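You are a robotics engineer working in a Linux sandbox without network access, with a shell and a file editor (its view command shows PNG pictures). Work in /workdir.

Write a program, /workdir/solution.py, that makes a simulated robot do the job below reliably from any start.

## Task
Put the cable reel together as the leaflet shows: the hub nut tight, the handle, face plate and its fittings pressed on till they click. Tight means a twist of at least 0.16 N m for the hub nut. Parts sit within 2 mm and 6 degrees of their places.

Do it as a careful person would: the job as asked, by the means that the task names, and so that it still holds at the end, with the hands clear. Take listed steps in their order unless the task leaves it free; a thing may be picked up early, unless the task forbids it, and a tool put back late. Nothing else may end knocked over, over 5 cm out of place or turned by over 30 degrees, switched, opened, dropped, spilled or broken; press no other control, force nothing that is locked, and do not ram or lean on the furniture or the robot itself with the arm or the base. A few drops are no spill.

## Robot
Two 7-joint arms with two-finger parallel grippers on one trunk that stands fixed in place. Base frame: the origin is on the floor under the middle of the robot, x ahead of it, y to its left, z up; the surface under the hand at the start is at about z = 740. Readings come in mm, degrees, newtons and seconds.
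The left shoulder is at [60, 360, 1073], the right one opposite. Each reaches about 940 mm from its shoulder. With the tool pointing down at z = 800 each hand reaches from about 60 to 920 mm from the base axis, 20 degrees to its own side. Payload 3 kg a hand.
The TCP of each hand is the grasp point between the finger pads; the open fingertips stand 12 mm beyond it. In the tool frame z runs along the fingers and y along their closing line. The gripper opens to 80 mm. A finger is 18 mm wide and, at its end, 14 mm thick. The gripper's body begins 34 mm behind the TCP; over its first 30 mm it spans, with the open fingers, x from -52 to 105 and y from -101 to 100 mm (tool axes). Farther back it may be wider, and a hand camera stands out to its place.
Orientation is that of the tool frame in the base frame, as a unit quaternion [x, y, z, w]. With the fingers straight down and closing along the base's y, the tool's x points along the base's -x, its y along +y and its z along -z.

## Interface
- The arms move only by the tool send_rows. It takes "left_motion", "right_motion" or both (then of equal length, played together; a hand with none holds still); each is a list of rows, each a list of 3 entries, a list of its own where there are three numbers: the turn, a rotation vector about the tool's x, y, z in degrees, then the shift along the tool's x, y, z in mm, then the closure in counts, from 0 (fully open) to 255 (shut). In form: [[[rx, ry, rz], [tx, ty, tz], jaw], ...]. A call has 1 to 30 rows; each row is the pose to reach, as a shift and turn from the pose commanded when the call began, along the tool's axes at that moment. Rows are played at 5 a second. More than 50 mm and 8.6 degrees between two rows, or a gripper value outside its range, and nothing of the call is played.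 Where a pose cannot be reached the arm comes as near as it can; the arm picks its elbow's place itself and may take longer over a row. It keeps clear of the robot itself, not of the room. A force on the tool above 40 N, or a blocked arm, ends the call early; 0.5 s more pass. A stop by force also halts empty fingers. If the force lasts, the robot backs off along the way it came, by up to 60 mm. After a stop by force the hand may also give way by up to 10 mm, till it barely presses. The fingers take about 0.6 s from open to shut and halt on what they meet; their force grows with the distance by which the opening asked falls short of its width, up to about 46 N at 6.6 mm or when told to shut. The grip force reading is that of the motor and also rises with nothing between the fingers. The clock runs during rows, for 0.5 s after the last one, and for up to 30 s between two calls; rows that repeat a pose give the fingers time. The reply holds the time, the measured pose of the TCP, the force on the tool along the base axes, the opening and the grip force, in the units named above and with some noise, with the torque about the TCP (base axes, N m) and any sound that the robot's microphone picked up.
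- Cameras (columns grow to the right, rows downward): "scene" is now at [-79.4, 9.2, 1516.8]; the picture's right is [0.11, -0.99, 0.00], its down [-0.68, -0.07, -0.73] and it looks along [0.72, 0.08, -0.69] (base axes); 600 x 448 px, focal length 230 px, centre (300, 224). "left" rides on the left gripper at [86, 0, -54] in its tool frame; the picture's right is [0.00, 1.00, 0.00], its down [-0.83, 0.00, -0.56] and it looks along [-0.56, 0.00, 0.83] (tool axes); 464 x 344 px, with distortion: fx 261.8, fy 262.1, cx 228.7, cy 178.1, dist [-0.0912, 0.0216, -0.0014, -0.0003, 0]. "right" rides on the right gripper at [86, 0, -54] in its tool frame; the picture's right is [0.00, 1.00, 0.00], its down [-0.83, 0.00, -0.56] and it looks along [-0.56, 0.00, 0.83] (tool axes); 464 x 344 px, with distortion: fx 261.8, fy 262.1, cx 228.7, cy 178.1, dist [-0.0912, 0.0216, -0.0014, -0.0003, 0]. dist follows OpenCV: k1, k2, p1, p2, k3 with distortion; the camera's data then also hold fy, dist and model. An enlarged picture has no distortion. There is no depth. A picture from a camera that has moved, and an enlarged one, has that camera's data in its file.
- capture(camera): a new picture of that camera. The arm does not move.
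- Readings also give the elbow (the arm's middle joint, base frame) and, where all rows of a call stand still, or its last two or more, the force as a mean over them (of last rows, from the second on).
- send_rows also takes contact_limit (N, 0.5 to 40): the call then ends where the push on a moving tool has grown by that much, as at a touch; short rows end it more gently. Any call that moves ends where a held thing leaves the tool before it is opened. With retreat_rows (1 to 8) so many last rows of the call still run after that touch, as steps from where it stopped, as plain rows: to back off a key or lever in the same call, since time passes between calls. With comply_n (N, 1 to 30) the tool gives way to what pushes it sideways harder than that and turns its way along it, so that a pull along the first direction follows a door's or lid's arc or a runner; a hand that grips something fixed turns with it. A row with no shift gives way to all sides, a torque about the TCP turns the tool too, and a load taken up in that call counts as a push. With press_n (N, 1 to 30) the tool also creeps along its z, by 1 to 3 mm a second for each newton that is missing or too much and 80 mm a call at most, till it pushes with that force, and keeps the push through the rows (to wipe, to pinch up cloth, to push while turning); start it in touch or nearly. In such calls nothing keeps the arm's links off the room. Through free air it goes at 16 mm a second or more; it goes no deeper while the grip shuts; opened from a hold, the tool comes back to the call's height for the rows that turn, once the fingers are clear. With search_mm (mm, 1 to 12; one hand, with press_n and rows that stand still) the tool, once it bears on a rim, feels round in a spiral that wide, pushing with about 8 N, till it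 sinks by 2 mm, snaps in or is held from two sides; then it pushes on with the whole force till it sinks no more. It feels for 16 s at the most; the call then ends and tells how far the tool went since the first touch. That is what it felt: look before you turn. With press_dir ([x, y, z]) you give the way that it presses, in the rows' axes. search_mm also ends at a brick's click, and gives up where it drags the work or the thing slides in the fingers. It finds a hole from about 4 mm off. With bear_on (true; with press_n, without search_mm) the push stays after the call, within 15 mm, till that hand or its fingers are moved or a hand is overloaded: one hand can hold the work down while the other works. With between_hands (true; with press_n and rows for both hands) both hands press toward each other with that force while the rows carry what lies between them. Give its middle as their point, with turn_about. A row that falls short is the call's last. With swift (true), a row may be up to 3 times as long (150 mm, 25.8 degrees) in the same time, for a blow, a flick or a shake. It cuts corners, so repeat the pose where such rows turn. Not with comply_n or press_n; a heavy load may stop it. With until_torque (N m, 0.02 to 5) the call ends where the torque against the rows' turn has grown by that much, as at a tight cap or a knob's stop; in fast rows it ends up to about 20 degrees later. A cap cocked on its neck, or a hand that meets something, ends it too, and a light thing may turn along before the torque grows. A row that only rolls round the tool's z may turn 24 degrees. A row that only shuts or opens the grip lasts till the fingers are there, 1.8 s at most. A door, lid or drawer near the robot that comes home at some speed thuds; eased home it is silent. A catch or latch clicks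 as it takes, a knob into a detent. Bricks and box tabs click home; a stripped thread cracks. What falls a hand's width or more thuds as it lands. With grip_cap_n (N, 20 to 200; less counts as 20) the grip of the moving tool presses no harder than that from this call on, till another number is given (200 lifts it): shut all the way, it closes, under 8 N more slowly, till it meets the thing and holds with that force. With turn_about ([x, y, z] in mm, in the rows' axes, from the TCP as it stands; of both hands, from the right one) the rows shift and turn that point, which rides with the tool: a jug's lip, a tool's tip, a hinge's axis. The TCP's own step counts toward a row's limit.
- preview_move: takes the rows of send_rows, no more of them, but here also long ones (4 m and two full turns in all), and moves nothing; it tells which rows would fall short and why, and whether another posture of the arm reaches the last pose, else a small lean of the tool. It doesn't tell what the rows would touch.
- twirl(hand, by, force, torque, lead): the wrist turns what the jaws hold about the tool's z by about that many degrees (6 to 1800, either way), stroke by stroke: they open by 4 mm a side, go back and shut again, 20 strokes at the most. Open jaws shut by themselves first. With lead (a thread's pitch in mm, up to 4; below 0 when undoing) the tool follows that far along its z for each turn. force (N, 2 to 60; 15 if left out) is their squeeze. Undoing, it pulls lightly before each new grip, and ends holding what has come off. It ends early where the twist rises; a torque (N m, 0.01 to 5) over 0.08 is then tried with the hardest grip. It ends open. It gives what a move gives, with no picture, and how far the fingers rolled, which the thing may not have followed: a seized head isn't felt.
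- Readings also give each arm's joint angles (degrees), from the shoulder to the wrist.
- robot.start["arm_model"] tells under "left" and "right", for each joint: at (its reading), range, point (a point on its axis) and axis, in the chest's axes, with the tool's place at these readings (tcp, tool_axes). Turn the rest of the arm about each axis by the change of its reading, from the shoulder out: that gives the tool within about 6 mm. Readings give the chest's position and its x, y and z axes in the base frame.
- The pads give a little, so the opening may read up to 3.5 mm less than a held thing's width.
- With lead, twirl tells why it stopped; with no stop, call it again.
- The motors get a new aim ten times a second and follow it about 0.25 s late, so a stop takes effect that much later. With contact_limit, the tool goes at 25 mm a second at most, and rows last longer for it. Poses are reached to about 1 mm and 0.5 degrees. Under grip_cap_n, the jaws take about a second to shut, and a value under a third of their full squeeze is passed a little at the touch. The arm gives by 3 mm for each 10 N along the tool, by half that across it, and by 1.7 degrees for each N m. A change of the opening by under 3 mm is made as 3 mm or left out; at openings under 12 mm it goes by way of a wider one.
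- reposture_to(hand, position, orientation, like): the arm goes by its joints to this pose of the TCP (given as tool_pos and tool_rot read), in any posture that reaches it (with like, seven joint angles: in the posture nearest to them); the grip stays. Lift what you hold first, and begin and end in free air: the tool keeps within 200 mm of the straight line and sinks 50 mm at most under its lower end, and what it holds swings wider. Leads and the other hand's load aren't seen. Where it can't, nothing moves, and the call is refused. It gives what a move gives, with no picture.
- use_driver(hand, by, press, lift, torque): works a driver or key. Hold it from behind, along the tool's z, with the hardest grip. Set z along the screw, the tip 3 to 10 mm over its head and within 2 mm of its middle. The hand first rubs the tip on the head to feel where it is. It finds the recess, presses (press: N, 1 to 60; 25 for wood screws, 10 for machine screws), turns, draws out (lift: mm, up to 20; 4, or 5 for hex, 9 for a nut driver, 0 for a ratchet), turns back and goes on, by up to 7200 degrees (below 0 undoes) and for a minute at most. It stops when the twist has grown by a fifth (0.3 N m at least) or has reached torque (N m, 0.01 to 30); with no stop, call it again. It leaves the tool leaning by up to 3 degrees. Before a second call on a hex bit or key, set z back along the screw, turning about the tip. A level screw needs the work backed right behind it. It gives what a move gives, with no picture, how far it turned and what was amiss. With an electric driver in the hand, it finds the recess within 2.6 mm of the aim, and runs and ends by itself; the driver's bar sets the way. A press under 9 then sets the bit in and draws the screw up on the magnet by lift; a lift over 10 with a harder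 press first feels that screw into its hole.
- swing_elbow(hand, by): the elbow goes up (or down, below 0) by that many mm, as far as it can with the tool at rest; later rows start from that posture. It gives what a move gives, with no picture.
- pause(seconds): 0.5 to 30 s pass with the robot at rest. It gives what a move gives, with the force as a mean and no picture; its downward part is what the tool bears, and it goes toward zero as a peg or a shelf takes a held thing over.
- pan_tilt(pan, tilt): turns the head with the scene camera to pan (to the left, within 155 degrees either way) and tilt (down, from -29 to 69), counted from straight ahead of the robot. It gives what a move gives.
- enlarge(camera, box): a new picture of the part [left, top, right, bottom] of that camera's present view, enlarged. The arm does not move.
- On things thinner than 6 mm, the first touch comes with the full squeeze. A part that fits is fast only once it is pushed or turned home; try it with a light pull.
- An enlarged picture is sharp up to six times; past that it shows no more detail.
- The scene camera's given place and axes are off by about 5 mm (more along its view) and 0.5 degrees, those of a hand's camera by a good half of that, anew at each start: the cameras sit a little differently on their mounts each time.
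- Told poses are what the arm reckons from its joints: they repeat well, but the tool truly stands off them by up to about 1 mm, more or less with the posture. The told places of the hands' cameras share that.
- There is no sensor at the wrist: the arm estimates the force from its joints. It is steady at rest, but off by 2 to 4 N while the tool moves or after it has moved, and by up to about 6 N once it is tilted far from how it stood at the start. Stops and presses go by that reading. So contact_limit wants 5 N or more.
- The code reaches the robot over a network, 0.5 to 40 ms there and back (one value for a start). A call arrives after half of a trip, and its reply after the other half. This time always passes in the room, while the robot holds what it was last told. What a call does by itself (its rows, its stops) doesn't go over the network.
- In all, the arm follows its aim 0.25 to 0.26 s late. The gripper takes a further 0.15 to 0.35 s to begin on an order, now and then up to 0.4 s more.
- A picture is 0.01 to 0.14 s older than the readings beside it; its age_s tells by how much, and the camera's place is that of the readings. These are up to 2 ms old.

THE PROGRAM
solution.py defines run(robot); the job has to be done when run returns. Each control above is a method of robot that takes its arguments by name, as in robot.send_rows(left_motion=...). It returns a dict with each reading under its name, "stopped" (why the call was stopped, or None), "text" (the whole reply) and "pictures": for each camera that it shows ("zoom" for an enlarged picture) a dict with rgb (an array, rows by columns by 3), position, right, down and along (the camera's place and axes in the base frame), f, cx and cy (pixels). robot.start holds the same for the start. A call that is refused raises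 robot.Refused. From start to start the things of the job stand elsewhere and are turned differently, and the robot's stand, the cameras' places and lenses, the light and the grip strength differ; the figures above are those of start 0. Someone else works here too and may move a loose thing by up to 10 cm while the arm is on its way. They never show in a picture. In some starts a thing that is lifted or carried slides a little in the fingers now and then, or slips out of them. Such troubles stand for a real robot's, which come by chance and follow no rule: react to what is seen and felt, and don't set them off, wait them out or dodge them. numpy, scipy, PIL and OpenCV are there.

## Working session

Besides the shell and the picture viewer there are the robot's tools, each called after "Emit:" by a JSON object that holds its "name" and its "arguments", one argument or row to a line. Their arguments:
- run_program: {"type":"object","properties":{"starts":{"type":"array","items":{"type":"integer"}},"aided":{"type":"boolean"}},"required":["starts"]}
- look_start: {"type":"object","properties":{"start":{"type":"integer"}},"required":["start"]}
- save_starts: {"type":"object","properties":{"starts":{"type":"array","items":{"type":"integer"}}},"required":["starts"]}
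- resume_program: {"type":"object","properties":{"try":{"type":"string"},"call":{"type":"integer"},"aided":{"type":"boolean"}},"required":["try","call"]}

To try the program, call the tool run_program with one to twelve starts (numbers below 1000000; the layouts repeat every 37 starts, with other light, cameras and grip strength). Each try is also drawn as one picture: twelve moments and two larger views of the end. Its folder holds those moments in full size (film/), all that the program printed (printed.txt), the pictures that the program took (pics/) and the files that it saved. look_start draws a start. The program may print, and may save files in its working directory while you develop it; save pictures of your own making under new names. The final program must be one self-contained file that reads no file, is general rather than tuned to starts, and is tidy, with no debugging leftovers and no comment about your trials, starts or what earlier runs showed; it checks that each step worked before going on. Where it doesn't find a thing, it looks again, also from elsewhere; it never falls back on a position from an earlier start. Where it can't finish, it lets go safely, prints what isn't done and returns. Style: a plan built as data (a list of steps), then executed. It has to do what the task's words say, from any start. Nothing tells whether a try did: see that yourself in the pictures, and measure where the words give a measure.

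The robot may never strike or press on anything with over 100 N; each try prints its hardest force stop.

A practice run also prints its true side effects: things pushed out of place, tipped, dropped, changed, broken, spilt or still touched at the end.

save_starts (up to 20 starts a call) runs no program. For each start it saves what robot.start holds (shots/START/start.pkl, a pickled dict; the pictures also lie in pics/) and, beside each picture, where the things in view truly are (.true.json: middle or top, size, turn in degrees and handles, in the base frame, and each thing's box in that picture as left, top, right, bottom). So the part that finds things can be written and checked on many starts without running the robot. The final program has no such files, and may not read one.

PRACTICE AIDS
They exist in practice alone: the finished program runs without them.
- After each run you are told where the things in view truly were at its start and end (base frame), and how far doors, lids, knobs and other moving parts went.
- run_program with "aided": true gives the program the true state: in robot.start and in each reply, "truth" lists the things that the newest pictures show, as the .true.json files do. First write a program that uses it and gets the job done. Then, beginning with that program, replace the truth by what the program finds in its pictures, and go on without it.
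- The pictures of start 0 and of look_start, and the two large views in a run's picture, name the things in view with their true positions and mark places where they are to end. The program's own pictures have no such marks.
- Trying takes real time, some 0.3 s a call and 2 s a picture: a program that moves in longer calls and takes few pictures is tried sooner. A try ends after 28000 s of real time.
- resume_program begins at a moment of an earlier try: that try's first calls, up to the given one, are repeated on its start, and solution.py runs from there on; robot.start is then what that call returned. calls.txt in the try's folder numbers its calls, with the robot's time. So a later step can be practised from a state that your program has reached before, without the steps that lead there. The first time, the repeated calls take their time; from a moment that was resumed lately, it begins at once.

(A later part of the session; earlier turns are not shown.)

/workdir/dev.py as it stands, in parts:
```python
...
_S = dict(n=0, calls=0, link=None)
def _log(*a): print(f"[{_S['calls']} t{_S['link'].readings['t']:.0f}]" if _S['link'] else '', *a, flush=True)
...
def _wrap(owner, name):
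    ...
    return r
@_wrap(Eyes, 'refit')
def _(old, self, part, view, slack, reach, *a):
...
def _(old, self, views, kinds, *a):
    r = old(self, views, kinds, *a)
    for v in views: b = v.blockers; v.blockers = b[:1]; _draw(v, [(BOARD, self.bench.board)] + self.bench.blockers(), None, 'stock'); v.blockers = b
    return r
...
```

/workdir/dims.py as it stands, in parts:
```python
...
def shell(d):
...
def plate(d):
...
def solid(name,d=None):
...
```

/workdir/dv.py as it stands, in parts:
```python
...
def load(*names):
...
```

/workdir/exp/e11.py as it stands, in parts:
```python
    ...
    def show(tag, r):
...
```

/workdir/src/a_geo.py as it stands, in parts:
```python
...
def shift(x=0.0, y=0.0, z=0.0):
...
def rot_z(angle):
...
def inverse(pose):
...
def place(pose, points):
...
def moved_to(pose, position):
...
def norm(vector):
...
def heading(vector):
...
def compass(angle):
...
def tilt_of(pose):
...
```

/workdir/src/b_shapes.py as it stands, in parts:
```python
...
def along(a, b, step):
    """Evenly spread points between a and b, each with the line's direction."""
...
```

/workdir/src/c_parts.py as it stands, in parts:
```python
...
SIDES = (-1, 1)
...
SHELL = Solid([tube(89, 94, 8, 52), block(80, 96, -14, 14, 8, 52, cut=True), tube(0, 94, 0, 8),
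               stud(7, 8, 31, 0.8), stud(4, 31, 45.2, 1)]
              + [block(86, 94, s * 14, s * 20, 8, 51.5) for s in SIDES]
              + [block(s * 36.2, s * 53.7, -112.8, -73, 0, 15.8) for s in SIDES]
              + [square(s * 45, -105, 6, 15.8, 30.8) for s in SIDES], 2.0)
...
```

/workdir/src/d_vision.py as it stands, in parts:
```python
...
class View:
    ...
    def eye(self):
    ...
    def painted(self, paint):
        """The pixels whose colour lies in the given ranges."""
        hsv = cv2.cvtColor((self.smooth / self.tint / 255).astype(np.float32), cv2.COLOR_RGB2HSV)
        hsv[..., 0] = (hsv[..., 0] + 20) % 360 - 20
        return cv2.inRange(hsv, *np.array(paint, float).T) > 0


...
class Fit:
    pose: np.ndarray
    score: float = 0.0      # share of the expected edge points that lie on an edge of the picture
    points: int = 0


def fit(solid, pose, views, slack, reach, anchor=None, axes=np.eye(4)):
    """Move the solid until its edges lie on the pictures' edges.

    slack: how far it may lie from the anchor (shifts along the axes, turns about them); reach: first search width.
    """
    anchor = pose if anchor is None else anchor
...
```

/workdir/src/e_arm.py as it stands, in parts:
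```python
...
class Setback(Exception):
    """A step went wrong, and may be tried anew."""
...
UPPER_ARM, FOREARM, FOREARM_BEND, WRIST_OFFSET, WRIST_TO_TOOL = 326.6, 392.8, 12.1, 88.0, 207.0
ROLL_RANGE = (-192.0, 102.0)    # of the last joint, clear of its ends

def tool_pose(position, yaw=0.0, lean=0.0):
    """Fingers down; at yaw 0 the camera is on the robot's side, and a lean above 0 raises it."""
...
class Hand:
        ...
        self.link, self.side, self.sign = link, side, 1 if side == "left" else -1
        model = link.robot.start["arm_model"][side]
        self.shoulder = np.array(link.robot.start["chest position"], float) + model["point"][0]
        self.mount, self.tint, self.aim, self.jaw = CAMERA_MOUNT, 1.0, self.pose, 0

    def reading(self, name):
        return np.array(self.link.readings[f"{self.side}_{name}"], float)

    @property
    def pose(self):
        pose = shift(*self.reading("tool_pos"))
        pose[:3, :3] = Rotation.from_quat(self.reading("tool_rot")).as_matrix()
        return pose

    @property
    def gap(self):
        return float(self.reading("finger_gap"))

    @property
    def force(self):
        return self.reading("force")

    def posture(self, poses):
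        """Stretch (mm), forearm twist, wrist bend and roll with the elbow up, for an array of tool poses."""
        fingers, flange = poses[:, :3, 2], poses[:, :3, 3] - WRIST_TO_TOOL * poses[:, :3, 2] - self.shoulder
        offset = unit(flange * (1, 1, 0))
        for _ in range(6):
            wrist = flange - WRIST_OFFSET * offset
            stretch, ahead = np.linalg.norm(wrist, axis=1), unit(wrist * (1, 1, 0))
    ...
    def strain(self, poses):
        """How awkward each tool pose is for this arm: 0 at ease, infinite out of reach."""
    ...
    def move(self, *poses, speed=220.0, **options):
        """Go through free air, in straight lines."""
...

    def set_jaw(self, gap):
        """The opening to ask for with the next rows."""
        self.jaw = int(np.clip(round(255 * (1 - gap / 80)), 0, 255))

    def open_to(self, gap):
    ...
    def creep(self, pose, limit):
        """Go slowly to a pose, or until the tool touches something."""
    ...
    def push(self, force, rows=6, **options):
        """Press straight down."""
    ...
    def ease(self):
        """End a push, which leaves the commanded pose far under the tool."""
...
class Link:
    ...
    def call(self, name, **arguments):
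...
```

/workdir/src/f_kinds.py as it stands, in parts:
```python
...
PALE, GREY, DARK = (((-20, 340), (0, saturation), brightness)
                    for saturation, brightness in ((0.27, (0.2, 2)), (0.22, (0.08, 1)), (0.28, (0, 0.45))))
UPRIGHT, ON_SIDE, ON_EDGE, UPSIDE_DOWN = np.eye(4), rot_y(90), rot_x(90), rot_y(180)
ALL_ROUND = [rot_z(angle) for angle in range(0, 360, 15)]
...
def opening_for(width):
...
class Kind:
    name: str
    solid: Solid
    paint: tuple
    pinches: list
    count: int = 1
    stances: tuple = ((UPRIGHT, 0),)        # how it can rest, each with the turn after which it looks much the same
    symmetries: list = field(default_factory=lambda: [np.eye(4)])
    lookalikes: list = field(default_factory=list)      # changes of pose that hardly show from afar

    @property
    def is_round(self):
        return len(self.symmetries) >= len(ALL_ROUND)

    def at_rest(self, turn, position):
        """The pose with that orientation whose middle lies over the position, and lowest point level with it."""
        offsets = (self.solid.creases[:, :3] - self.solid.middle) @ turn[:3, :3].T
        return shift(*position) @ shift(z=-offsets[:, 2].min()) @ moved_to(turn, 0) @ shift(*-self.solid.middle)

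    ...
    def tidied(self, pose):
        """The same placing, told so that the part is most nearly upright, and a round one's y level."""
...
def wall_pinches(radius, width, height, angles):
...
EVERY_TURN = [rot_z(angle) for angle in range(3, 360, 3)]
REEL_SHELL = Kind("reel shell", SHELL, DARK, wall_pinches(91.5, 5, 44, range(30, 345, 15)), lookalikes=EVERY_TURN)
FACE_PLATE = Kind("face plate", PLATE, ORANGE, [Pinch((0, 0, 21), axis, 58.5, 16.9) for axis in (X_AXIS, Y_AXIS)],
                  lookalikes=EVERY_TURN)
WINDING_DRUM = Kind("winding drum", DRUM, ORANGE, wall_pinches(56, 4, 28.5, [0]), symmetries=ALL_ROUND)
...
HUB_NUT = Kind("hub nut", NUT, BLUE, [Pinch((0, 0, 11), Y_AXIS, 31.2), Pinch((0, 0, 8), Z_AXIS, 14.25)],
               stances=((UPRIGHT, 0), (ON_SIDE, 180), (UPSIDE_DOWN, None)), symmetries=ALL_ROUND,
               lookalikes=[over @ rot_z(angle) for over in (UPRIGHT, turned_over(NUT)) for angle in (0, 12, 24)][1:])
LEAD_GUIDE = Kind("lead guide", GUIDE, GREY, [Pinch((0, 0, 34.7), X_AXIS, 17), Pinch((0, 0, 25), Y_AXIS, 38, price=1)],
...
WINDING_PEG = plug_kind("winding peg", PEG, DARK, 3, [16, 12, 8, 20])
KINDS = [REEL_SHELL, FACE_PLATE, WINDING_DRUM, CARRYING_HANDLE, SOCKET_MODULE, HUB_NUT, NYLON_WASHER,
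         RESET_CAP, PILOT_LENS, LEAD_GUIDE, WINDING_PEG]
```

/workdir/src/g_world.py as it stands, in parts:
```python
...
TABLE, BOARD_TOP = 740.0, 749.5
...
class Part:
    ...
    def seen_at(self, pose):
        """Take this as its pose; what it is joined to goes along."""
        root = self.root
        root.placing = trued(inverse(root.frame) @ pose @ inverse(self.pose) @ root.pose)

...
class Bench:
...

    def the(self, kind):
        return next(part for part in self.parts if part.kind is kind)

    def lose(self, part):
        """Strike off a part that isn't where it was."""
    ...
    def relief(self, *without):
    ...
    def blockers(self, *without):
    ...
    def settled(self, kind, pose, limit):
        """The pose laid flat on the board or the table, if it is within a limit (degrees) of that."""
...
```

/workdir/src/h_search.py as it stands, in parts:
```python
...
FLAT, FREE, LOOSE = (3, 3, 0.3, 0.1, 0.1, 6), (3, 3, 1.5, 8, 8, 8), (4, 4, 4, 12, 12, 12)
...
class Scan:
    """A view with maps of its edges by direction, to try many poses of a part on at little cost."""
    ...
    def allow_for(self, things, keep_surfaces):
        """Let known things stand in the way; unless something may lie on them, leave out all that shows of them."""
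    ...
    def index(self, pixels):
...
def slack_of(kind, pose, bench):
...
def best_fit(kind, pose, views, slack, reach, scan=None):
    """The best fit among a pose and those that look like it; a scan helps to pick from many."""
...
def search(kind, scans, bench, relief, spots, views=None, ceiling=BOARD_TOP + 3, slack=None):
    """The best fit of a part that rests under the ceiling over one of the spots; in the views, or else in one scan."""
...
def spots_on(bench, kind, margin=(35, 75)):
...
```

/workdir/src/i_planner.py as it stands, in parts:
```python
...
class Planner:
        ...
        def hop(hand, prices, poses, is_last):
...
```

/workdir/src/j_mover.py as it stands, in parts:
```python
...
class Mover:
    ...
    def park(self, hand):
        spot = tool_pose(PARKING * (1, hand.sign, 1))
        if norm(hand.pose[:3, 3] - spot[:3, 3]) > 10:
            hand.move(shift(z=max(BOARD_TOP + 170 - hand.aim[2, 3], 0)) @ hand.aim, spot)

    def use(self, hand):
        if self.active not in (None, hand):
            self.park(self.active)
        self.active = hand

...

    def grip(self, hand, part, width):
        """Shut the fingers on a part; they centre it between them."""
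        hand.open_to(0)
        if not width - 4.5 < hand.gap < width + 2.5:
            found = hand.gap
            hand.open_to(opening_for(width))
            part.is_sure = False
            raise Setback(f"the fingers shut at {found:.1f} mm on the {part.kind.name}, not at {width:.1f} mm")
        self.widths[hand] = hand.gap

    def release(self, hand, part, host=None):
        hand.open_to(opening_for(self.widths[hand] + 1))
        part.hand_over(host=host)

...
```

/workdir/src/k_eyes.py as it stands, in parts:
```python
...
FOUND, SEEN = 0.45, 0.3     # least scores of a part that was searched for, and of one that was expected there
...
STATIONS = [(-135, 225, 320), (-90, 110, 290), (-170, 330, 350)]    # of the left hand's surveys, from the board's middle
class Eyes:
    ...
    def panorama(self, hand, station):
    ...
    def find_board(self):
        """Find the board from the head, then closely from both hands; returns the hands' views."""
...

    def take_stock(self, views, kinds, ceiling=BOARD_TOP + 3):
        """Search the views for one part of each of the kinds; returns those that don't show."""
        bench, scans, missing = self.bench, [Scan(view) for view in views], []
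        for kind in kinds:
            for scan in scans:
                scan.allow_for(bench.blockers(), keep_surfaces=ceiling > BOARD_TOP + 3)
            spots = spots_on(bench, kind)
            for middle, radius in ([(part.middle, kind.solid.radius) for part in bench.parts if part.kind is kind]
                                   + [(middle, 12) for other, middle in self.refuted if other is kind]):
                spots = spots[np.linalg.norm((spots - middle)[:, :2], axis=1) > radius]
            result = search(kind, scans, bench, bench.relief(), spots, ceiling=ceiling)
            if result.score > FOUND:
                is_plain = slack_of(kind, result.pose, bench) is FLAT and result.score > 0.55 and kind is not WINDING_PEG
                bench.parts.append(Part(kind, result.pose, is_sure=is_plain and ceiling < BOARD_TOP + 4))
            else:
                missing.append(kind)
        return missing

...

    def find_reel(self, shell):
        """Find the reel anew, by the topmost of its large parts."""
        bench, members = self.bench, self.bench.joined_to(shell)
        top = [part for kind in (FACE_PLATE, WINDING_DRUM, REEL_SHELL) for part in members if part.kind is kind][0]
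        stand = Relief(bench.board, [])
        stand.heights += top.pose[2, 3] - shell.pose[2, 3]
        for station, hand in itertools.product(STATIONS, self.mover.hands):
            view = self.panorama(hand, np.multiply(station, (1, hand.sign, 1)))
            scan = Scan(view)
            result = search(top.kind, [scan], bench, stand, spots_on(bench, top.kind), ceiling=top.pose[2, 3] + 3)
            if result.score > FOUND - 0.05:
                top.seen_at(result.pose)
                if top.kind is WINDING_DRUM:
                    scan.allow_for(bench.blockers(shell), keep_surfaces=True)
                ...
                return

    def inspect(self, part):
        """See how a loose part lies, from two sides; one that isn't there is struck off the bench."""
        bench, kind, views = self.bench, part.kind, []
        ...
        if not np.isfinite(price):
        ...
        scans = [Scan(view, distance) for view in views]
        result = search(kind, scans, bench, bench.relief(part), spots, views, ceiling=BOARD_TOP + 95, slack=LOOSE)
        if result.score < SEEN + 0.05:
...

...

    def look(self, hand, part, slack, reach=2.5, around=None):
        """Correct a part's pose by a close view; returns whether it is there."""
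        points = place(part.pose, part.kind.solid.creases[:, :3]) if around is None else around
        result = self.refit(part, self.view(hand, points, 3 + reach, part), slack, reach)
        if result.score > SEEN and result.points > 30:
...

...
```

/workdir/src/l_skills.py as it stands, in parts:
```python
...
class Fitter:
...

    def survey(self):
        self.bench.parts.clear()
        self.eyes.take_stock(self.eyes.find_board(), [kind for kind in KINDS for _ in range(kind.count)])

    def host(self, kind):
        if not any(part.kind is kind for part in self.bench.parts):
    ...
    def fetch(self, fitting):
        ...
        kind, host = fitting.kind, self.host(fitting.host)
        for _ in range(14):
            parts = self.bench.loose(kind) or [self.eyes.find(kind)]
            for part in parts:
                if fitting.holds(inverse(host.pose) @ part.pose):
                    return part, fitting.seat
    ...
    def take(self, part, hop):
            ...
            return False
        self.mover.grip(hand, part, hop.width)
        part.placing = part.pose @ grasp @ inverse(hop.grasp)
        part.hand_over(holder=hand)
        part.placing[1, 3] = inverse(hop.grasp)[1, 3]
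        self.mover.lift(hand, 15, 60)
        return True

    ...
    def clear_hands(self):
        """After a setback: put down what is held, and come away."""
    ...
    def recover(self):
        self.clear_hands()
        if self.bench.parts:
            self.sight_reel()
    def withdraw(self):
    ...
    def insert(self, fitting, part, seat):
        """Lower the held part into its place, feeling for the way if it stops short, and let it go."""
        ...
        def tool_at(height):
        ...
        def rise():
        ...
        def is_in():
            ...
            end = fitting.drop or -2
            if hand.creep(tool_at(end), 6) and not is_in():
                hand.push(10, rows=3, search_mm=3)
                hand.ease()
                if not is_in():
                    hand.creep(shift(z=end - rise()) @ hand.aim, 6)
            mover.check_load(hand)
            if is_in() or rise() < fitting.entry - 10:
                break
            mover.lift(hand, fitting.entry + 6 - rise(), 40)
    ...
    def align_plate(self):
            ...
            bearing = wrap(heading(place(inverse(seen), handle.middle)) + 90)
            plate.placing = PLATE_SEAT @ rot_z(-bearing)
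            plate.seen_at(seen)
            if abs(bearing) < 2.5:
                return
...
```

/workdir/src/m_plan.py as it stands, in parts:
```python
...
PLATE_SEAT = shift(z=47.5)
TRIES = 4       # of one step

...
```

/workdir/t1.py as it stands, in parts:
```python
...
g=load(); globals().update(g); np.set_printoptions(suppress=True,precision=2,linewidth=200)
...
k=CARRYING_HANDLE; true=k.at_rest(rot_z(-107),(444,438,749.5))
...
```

```bash
cd /workdir; cat > ed.py <<'EOF'
def sub(f,a,b,n=1):
    f=f if '/' in f or f=='dev.py' else 'src/'+f
    s=open(f).read(); assert s.count(a)>=1,(f,a); assert n==0 or s.count(a)==n,(f,a,s.count(a)); open(f,'w').write(s.replace(a,b))
def between(f,a,b,new):
    f=f if '/' in f or f=='dev.py' else 'src/'+f
    s=open(f).read(); i=s.index(a); j=s.index(b,i) if b else len(s); open(f,'w').write(s[:i]+new+s[j:])
EOF
python - <<'EOF'
from ed import *
sub('d_vision.py','''        hsv = cv2.cvtColor((self.smooth / self.tint / 255).astype(np.float32), cv2.COLOR_RGB2HSV)
''','''        haze = 16 * (paint[1][0] == 0)      # keeps the grain of dark places from counting as colour
        hsv = cv2.cvtColor(((self.smooth / self.tint + haze) / (255 + haze)).astype(np.float32), cv2.COLOR_RGB2HSV)
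''')
sub('d_vision.py','''    points: int = 0

''','''    points: int = 0

    @property
    def evidence(self):
        """How many more points lie on edges than would by chance."""
        return self.points * (self.score - 0.25)

''')
sub('f_kinds.py','''((0.27, (0.2, 2)), (0.22, (0.08, 1)), (0.28, (0, 0.45))))''','''((0.25, (0.25, 2)), (0.2, (0.12, 1)), (0.24, (0, 0.5))))''')
sub('f_kinds.py','''    lookalikes: list = field(default_factory=list)      # changes of pose that hardly show from afar
''','''    lookalikes: list = field(default_factory=list)      # changes of pose that hardly show from afar
    twists: tuple = ()                      # turns about its upright that it may have made unnoticed
''')
sub('f_kinds.py','''REEL_SHELL = Kind("reel shell", SHELL, DARK, wall_pinches(91.5, 5, 44, range(30, 345, 15)), lookalikes=EVERY_TURN)''','''SOME_TWISTS = tuple(side * angle for angle in range(3, 19, 3) for side in SIDES)
REEL_SHELL = Kind("reel shell", SHELL, DARK, wall_pinches(91.5, 5, 44, range(30, 345, 15)),
                  lookalikes=EVERY_TURN, twists=SOME_TWISTS)''')
sub('f_kinds.py','''                  lookalikes=EVERY_TURN)
WINDING_DRUM''','''                  lookalikes=EVERY_TURN, twists=SOME_TWISTS)
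WINDING_DRUM''')
sub('f_kinds.py','''symmetries=ALL_ROUND,
               lookalikes=[over''','''symmetries=ALL_ROUND, twists=(-12, 12),
               lookalikes=[over''')
sub('g_world.py','''        """Take this as its pose; what it is joined to goes along."""
        root = self.root
''','''        """Take this as its pose; what it is joined to goes along, except that the face plate turns by itself."""
        root = self.root
        if self.kind is FACE_PLATE and self.host:
            self.placing = self.placing @ rot_z(heading((inverse(self.pose) @ pose)[:3, 0]))
''')
between('k_eyes.py','    def take_stock','    def find_reel','''    def take_stock(self, views, kinds, least=FOUND, ceiling=BOARD_TOP + 3):
        """Search the views for one more part of each of the kinds; returns those that show."""
        bench, scans, found = self.bench, [Scan(view) for view in views], []
        for kind in kinds:
            for scan in scans:
                scan.allow_for(bench.blockers(), keep_surfaces=ceiling > BOARD_TOP + 3)
            spots = spots_on(bench, kind)
            for middle, radius in ([(part.middle, kind.solid.radius) for part in bench.parts if part.kind is kind]
                                   + [(middle, 12) for other, middle in self.refuted if other is kind]):
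                spots = spots[np.linalg.norm((spots - middle)[:, :2], axis=1) > radius]
            result = search(kind, scans, bench, bench.relief(), spots, ceiling=ceiling)
            if result.score > least:
                is_plain = slack_of(kind, result.pose, bench) is FLAT and result.score > 0.55 and kind is not WINDING_PEG
                found.append(Part(kind, result.pose, is_sure=is_plain and ceiling < BOARD_TOP + 4))
                bench.parts.append(found[-1])
        return found

    def survey(self):
        """Find the board and all parts, from further places as long as some don't show."""
        self.bench.parts.clear()
        self.take_stock(self.find_board(), self.bench.missing())
        for hand, station in self.stations()[2:]:
            if self.bench.missing():
                self.take_stock([self.panorama(hand, station)], self.bench.missing())

    def stations(self):
        return [(hand, np.multiply(station, (1, hand.sign, 1))) for station in STATIONS for hand in self.mover.hands]

    def find(self, kind):
        """Look for a part whose place isn't known: around where it was, from other places, then on top of things."""
        stations, views = self.stations(), []
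        if kind in self.bench.last_seen:
            x, y, _ = place(inverse(self.bench.board), self.bench.last_seen[kind])
            station = np.array([np.clip(x - 150, -170, -60), np.clip(y, -380, 380), 290])
            tool = (self.bench.board @ tool_pose(station))[None]
            stations.insert(0, (min(self.mover.hands, key=lambda hand: hand.strain(tool)[0] + (hand is not self.mover.active)), station))
        for hand, station in stations:
            views.append(self.panorama(hand, station))
            for part in self.take_stock(views[-1:], [kind]):
                if part.is_sure or self.inspect(part):
                    return part
        for ceiling in 3 * (BOARD_TOP + 95, BOARD_TOP + 3):
            for part in self.take_stock(views, [kind], SEEN, ceiling):
                if self.inspect(part):
                    return part
        self.refuted.clear()
        raise Setback(f"the {kind.name} isn't to be seen")

    def refute(self, part):
        """Strike off a part that isn't where it seemed to be."""
        self.refuted.append((part.kind, part.middle))
        self.bench.lose(part)

''')
sub('k_eyes.py','''        for station, hand in itertools.product(STATIONS, self.mover.hands):
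            view = self.panorama(hand, np.multiply(station, (1, hand.sign, 1)))
''','''        for hand, station in self.stations():
            view = self.panorama(hand, station)
''')
sub('k_eyes.py','''                top.seen_at(result.pose)
                if top.kind is WINDING_DRUM:''','''                shell.seen_at(result.pose @ inverse(top.pose) @ shell.pose)
                if top.kind is WINDING_DRUM:''')
sub('k_eyes.py','''"""See how a loose part lies, from two sides; one that isn't there is struck off the bench."""''','''"""See how a loose part lies, from two sides; returns whether it is there."""''')
between('k_eyes.py','''        result = search(kind, scans, bench, bench.relief(part), spots, views''','    def look(self','''        results = [search(kind, scans, bench, bench.relief(part), spots, views, ceiling=BOARD_TOP + 95, slack=LOOSE),
                   best_fit(kind, part.pose, views, LOOSE, 4, scans[0])]
        result = max((fit(kind.solid, result.pose, views, LOOSE, 0.8) for result in results), key=lambda result: result.score)
        if result.score < (0.5 if kind is WINDING_PEG else 0.38):
            self.refute(part)
            return False
        part.placing, part.is_sure = bench.settled(kind, result.pose, 4), True
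        return True

    def refit(self, part, view, slack, reach, axes=np.eye(4)):
        """A fit of a part near its known pose, with a wider search if that is poor."""
        def best_of(anchors, known=None):
            fits = [(fit(part.kind.solid, anchor, [view], slack, reach, axes=axes), anchor) for anchor in anchors]
            return max(fits + ([known] if known else []), key=lambda pair: pair[0].evidence + 12 * (pair is known))

        best = best_of([part.pose])
        if best[0].score < 0.5 and part.holder is None:
            best = best_of([shift(*(1.7 * reach * compass(angle))) @ part.pose for angle in range(0, 360, 45)], best)
        if part.kind.twists:
            best = best_of([moved_to(part.pose, best[0].pose[:3, 3]) @ rot_z(angle) for angle in part.kind.twists], best)
        return fit(part.kind.solid, best[0].pose, [view], slack, 0.7, best[1], axes)

''')
sub('k_eyes.py','''    def look(self, hand, part, slack, reach=2.5, around=None):''','''    def look(self, hand, part, slack, reach=2.5):''')
sub('k_eyes.py','''        points = place(part.pose, part.kind.solid.creases[:, :3]) if around is None else around
''','''        points = place(part.pose, part.kind.solid.creases[:, :3])
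''')
sub('g_world.py','''    def the(self, kind):''','''    def missing(self):
        return [kind for kind in KINDS for _ in range(kind.count - sum(part.kind is kind for part in self.parts))]

    def the(self, kind):''')
between('l_skills.py','    def survey(self):','    def host(','''    def survey(self):
        self.eyes.survey()

''')
sub('l_skills.py','''            if hand.creep(tool_at(end), 6) and not is_in():
                hand.push(10, rows=3, search_mm=3)
                hand.ease()
                if not is_in():
                    hand.creep(shift(z=end - rise()) @ hand.aim, 6)
''','''            hand.creep(tool_at(end), 6)
            for feel in ({"comply_n": 1}, {"search_mm": 3}):
                if not is_in():
                    hand.push(10, rows=4, **feel)
                    hand.ease()
                if not is_in():
                    hand.creep(shift(z=end - rise()) @ hand.aim, 6)
''')
sub('l_skills.py','''        self.mover.grip(hand, part, hop.width)
        part.placing = part.pose''','''        try:
            self.mover.grip(hand, part, hop.width)
        except Setback:
            self.eyes.refute(part) if self.mover.widths[hand] < 2 else None
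            raise
        part.placing = part.pose''') if 0 else None
between('j_mover.py','    def grip(self','    def release','''    def grip(self, hand, part, width):
        """Shut the fingers on a part; they centre it between them."""
        hand.open_to(0)
        found = self.widths[hand] = hand.gap
        if not width - 4.5 < found < width + 2.5:
            hand.open_to(max(opening_for(width), min(found + 6, 80)))
            part.is_sure = False
            raise Setback(f"the fingers shut at {found:.1f} mm on the {part.kind.name}, not at {width:.1f} mm")

''')
sub('j_mover.py','''            hand.move(shift(z=max(BOARD_TOP + 170 - hand.aim[2, 3], 0)) @ hand.aim, spot)
''','''            hand.move(shift(z=max(BOARD_TOP + 170 - hand.aim[2, 3], 0)) @ hand.aim, spot)
        hand.straighten(spot)
''')
sub('j_mover.py','''        if self.active not in (None, hand):
            self.park(self.active)
''','''        if self.active not in (None, hand):
            self.park(self.active)
''')
sub('e_arm.py','''    def set_jaw(self, gap):''','''    @property
    def upper_arm_twist(self):
        """How far the arm has strayed from holding its elbow up."""
        return abs(self.reading("joint angles")[2])

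    def straighten(self, pose):
        """Go to a pose in free air with the elbow up, if it has strayed."""
        if self.upper_arm_twist > 12:
            self.link.call("reposture_to", hand=self.side, position=pose[:3, 3].tolist(), like=list(EASY_POSTURE),
                           orientation=Rotation.from_matrix(pose[:3, :3]).as_quat().tolist())
            self.aim = self.pose

    def set_jaw(self, gap):''')
sub('e_arm.py','''ROLL_RANGE =''','''EASY_POSTURE = (0, -30, 0, 150, 0, 60, 0)
ROLL_RANGE =''')
sub('l_skills.py','''        for _ in range(14):
            parts = self.bench''','''        for _ in range(14):
            if self.mover.active.upper_arm_twist > 70:
                self.mover.park(self.mover.active)
            parts = self.bench''')
sub('l_skills.py','''        self.clear_hands()
        if self.bench.parts:''','''        self.withdraw()
        if self.bench.parts:''')
sub('m_plan.py','TRIES = 4 ','TRIES = 6 ')
sub('l_skills.py','''            plate.placing = PLATE_SEAT @ rot_z(-bearing)
            plate.seen_at(seen)
''','''            plate.seen_at(seen)
''')
sub('l_skills.py','''                plate.placing = PLATE_SEAT
''','''                plate.seen_at(seen @ rot_z(bearing))
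''')
sub('dev.py','''@_wrap(Eyes, 'refit')''','''def _dump(eyes, hand, view, tag, without=()):
    b = eyes.bench
    parts = [(p.kind.name, p.pose, p.host and p.host.kind.name, p.holder is not None, p in without) for p in b.parts]
    _pickle.dump(dict(png=cv2.imencode('.png', np.clip(view.rgb + 0.5, 0, 255).astype('uint8'))[1], f=view.f, cx=view.centre[0] + .5, cy=view.centre[1] + .5, pose=view.pose, tint=view.tint, tool=hand.pose, gap=hand.gap, side=hand.side, board=b.board, parts=parts),
                 open(f"d{_S['calls']:04d}_{tag}.pkl", 'wb'))
@_wrap(Eyes, 'view')
def _(old, self, hand, points, pad, *without):
    v = old(self, hand, points, pad, *without); _dump(self, hand, v, 'view', without); return v
@_wrap(Eyes, 'panorama')
def _(old, self, hand, station):
    v = old(self, hand, station); _dump(self, hand, v, 'pano'); return v
@_wrap(Eyes, 'inspect')
def _(old, self, part):
    before = part.middle; r = old(self, part); _log('  inspected', part.kind.name, r, before, part.middle, f'tilt {tilt_of(part.kind.tidied(part.pose)):.0f}'); return r
@_wrap(Eyes, 'refit')''')
sub('dev.py',"    for v in views: b = v.blockers","    for v in views[-2:]: b = v.blockers")
EOF
cat >> dv.py <<'EOF'
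def dumped(g,path,bench=None):
    """view, bench, parts left out"""
    import pickle
    d=pickle.load(open(path,'rb')); d['rgb']=cv2.imdecode(d['png'],1)
    K={k.name:k for k in g['KINDS']}; b=g['Bench'](); b.board=d['board']; out=[]
    for name,pose,host,held,without in d['parts']:
        b.parts.append(g['Part'](K[name],pose))
        if without: out.append(b.parts[-1])
    v=g['View'](d,d['pose'],[(g['fingers'](round(d['gap'])),d['tool'])]+(b.blockers(*out) if 'view' in path else []),d['tint'])
    return v,b,out,d
EOF
python build.py dev.py; python t1.py | sed -n 3,4p; grep -n "Scan\|scores\|search(" tfind.py | head
```

```text
2244 lines
0.4626568215179082 [442.08 438.08 757.95]
scan [0.49] [0.49]
23:    scans=[Scan(v) for v in views]
27:            x=search(kind,scans,bench,bench.relief(),spots_on(bench,kind))
```

```bash
cd /workdir; cat tfind.py | sed -n 14,50p; (python tfind.py 017_start{0,1,2,3,4,5,6,7} > w/tf_a.txt 2>&1 & python tfind.py 017_start9 018_start{8,10,12,13,15,17,19} > w/tf_b.txt 2>&1; wait); head -20 w/tf_a.txt | cut -c1-200
```

```text
        _,cam,tool,gap=d['views'][k]
        if 'cal' in d:
            c=[c for c in d['cal'] if c[0]==side][1]; cam=tool@cal(c[2],c[1])
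        views.append(stitched([v[0] for v in d['views'][k+1:k+7]],cam,[(fingers(round(gap)),tool)]))
    t0=time.time()
    r=board_near(b.pose,views)
    o0=(f,'board',round(b.score,2),b.pose[:2,3]-tb['centre'][:2],round(heading(b.pose[:3,0])-tb['yaw']-90,1),'->',round(r.score,2),r.pose[:2,3]-tb['centre'][:2],round(heading(r.pose[:3,0])-tb['yaw']-90,1))
    bench=Bench(); bench.board=r.pose; out=[]
    for v in views: v.tint=tint_of(v,bench.board)
    scans=[Scan(v) for v in views]
    for kind in KINDS:
        t1=time.time(); T=[t for t in d['truth'] if t['name']==kind.name]; o=''
        for _ in range(kind.count):
            x=search(kind,scans,bench,bench.relief(),spots_on(bench,kind))
            p=Part(kind,x.pose); bench.parts.append(p)
            for s in scans: s.cover(kind.solid,x.pose); s.source.blockers.append((kind.solid,x.pose))
            t=min(T,key=lambda t:norm(p.middle-t['centre'])); e=norm(p.middle-t['centre']); dy=wrap(heading(x.pose[:3,0])-t['yaw'],180 if kind is LEAD_GUIDE else 360) if len(kind.symmetries)<9 else 0
            ti=tilt_of(kind.tidied(x.pose)); bad=e>6 or abs(dy)>5 or abs(ti-t['tilt'])>12
            o+=f' {x.score:.2f}'+(f'[e{e:.0f} y{dy:.0f} t{ti:.0f}/{t["tilt"]}]' if bad else '')
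        out.append(kind.name.split()[1]+o)
    pickle.dump((bench.board,[(p.kind.name,p.pose) for p in bench.parts]),open(f'w/bench_{f[9:]}.pkl','wb'))
    print(f[4:],o0[6],o0[7],' | '.join(out),f'{time.time()-t0:.0f}s')
    [v.blockers.clear() for v in views]; dv.grid([dv.draw(v,[(BOARD,bench.board)]+bench.blockers()) for v in views],2,f'w/f_{f}.png')
start0 0.51 [-4.5  2.9] shell 0.62 | plate 0.77 | drum 0.79 | handle 0.69 | module 0.81 | nut 0.68 | washer 0.78 0.76 | cap 0.84 | lens 0.80 | guide 0.80 | peg 0.83 0.81 0.74 40s
start1 0.52 [-0.3  0.8] shell 0.57 | plate 0.78 | drum 0.78 | handle 0.56 | module 0.74 | nut 0.70 | washer 0.85[e1 y0 t15/0] 0.80 | cap 0.86 | lens 0.73 | guide 0.82 | peg 0.80 0.77 0.76 32s
start2 0.43 [-0.3  0.5] shell 0.68 | plate 0.76 | drum 0.84 | handle 0.75 | module 0.80 | nut 0.62 | washer 0.86 0.76[e2 y0 t14/29] | cap 0.83 | lens 0.80 | guide 0.73 | peg 0.79 0.79 0.78 33s
start3 0.51 [-1.2  0.2] shell 0.65 | plate 0.73 | drum 0.86 | handle 0.72 | module 0.67 | nut 0.66 | washer 0.78 0.72 | cap 0.81 | lens 0.79 | guide 0.88 | peg 0.87 0.77 0.71 31s
start4 0.52 [-0.8  0.3] shell 0.69 | plate 0.78 | drum 0.86 | handle 0.87 | module 0.85 | nut 0.67 | washer 0.86 0.85[e1 y0 t15/0] | cap 0.81 | lens 0.82 | guide 0.62 | peg 0.81 0.78 0.76 30s
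start5 0.53 [-1.3 -0.7] shell 0.62 | plate 0.76 | drum 0.86 | handle 0.68 | module 0.69 | nut 0.69 | washer 0.88 0.86 | cap 0.85 | lens 0.84 | guide 0.60 | peg 0.84 0.80 0.78 33s
start6 0.43 [ 0.7 -0.2] shell 0.65 | plate 0.71 | drum 0.79 | handle 0.82 | module 0.75 | nut 0.52[e5 y0 t6/40] | washer 0.74 0.74 | cap 0.82 | lens 0.74 | guide 0.64 | peg 0.79 0.77 0.69 34s
start7 0.51 [-0.2  0.5] shell 0.66 | plate 0.69 | drum 0.86 | handle 0.86 | module 0.67 | nut 0.67 | washer 0.83 0.82[e2 y0 t18/0] | cap 0.78 | lens 0.76 | guide 0.65 | peg 0.78 0.78 0.76 29s
```

```bash
cd /workdir; cut -c1-250 w/tf_b.txt
```

```text
start9 0.47 [-1.2  0.7] shell 0.64 | plate 0.74 | drum 0.86 | handle 0.78 | module 0.80 | nut 0.67 | washer 0.82 0.80[e2 y0 t16/0] | cap 0.86 | lens 0.79[e6 y0 t41/0] | guide 0.69 | peg 0.81 0.78[e7 y0 t90/90] 0.78 36s
start8 0.43 [-1.  -0.8] shell 0.60 | plate 0.66 | drum 0.84 | handle 0.70 | module 0.70 | nut 0.66 | washer 0.85[e1 y0 t18/0] 0.85 | cap 0.80 | lens 0.76 | guide 0.62 | peg 0.72 0.69 0.63 33s
start10 0.51 [-0.3  0.2] shell 0.71 | plate 0.76 | drum 0.88 | handle 0.73 | module 0.77 | nut 0.67 | washer 0.88 0.83 | cap 0.84 | lens 0.83 | guide 0.85 | peg 0.89 0.83 0.74[e7 y0 t101/127] 38s
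start12 0.53 [-0.5  1.8] shell 0.70 | plate 0.74 | drum 0.88 | handle 0.63 | module 0.80 | nut 0.64 | washer 0.84 0.77 | cap 0.80 | lens 0.79 | guide 0.64 | peg 0.90 0.76 0.76 36s
start13 0.52 [-0.   0.6] shell 0.57 | plate 0.72 | drum 0.82 | handle 0.74 | module 0.91 | nut 0.60 | washer 0.85 0.80 | cap 0.83 | lens 0.71 | guide 0.76 | peg 0.79 0.76 0.68[e7 y0 t95/62] 35s
start15 0.48 [-0.3  0.1] shell 0.69 | plate 0.76 | drum 0.90 | handle 0.80 | module 0.72 | nut 0.65 | washer 0.86 0.83 | cap 0.80 | lens 0.76 | guide 0.82 | peg 0.80 0.77 0.68 33s
start17 0.6 [ 0.4 -0.2] shell 0.66 | plate 0.77 | drum 0.87 | handle 0.56 | module 0.79 | nut 0.61 | washer 0.85 0.82 | cap 0.83 | lens 0.84 | guide 0.77 | peg 0.83 0.79 0.67 37s
start19 0.43 [-0.6  1.7] shell 0.59 | plate 0.69 | drum 0.78 | handle 0.56 | module 0.79 | nut 0.60 | washer 0.84 0.77 | cap 0.80 | lens 0.80 | guide 0.59 | peg 0.81 0.74 0.62 29s
```

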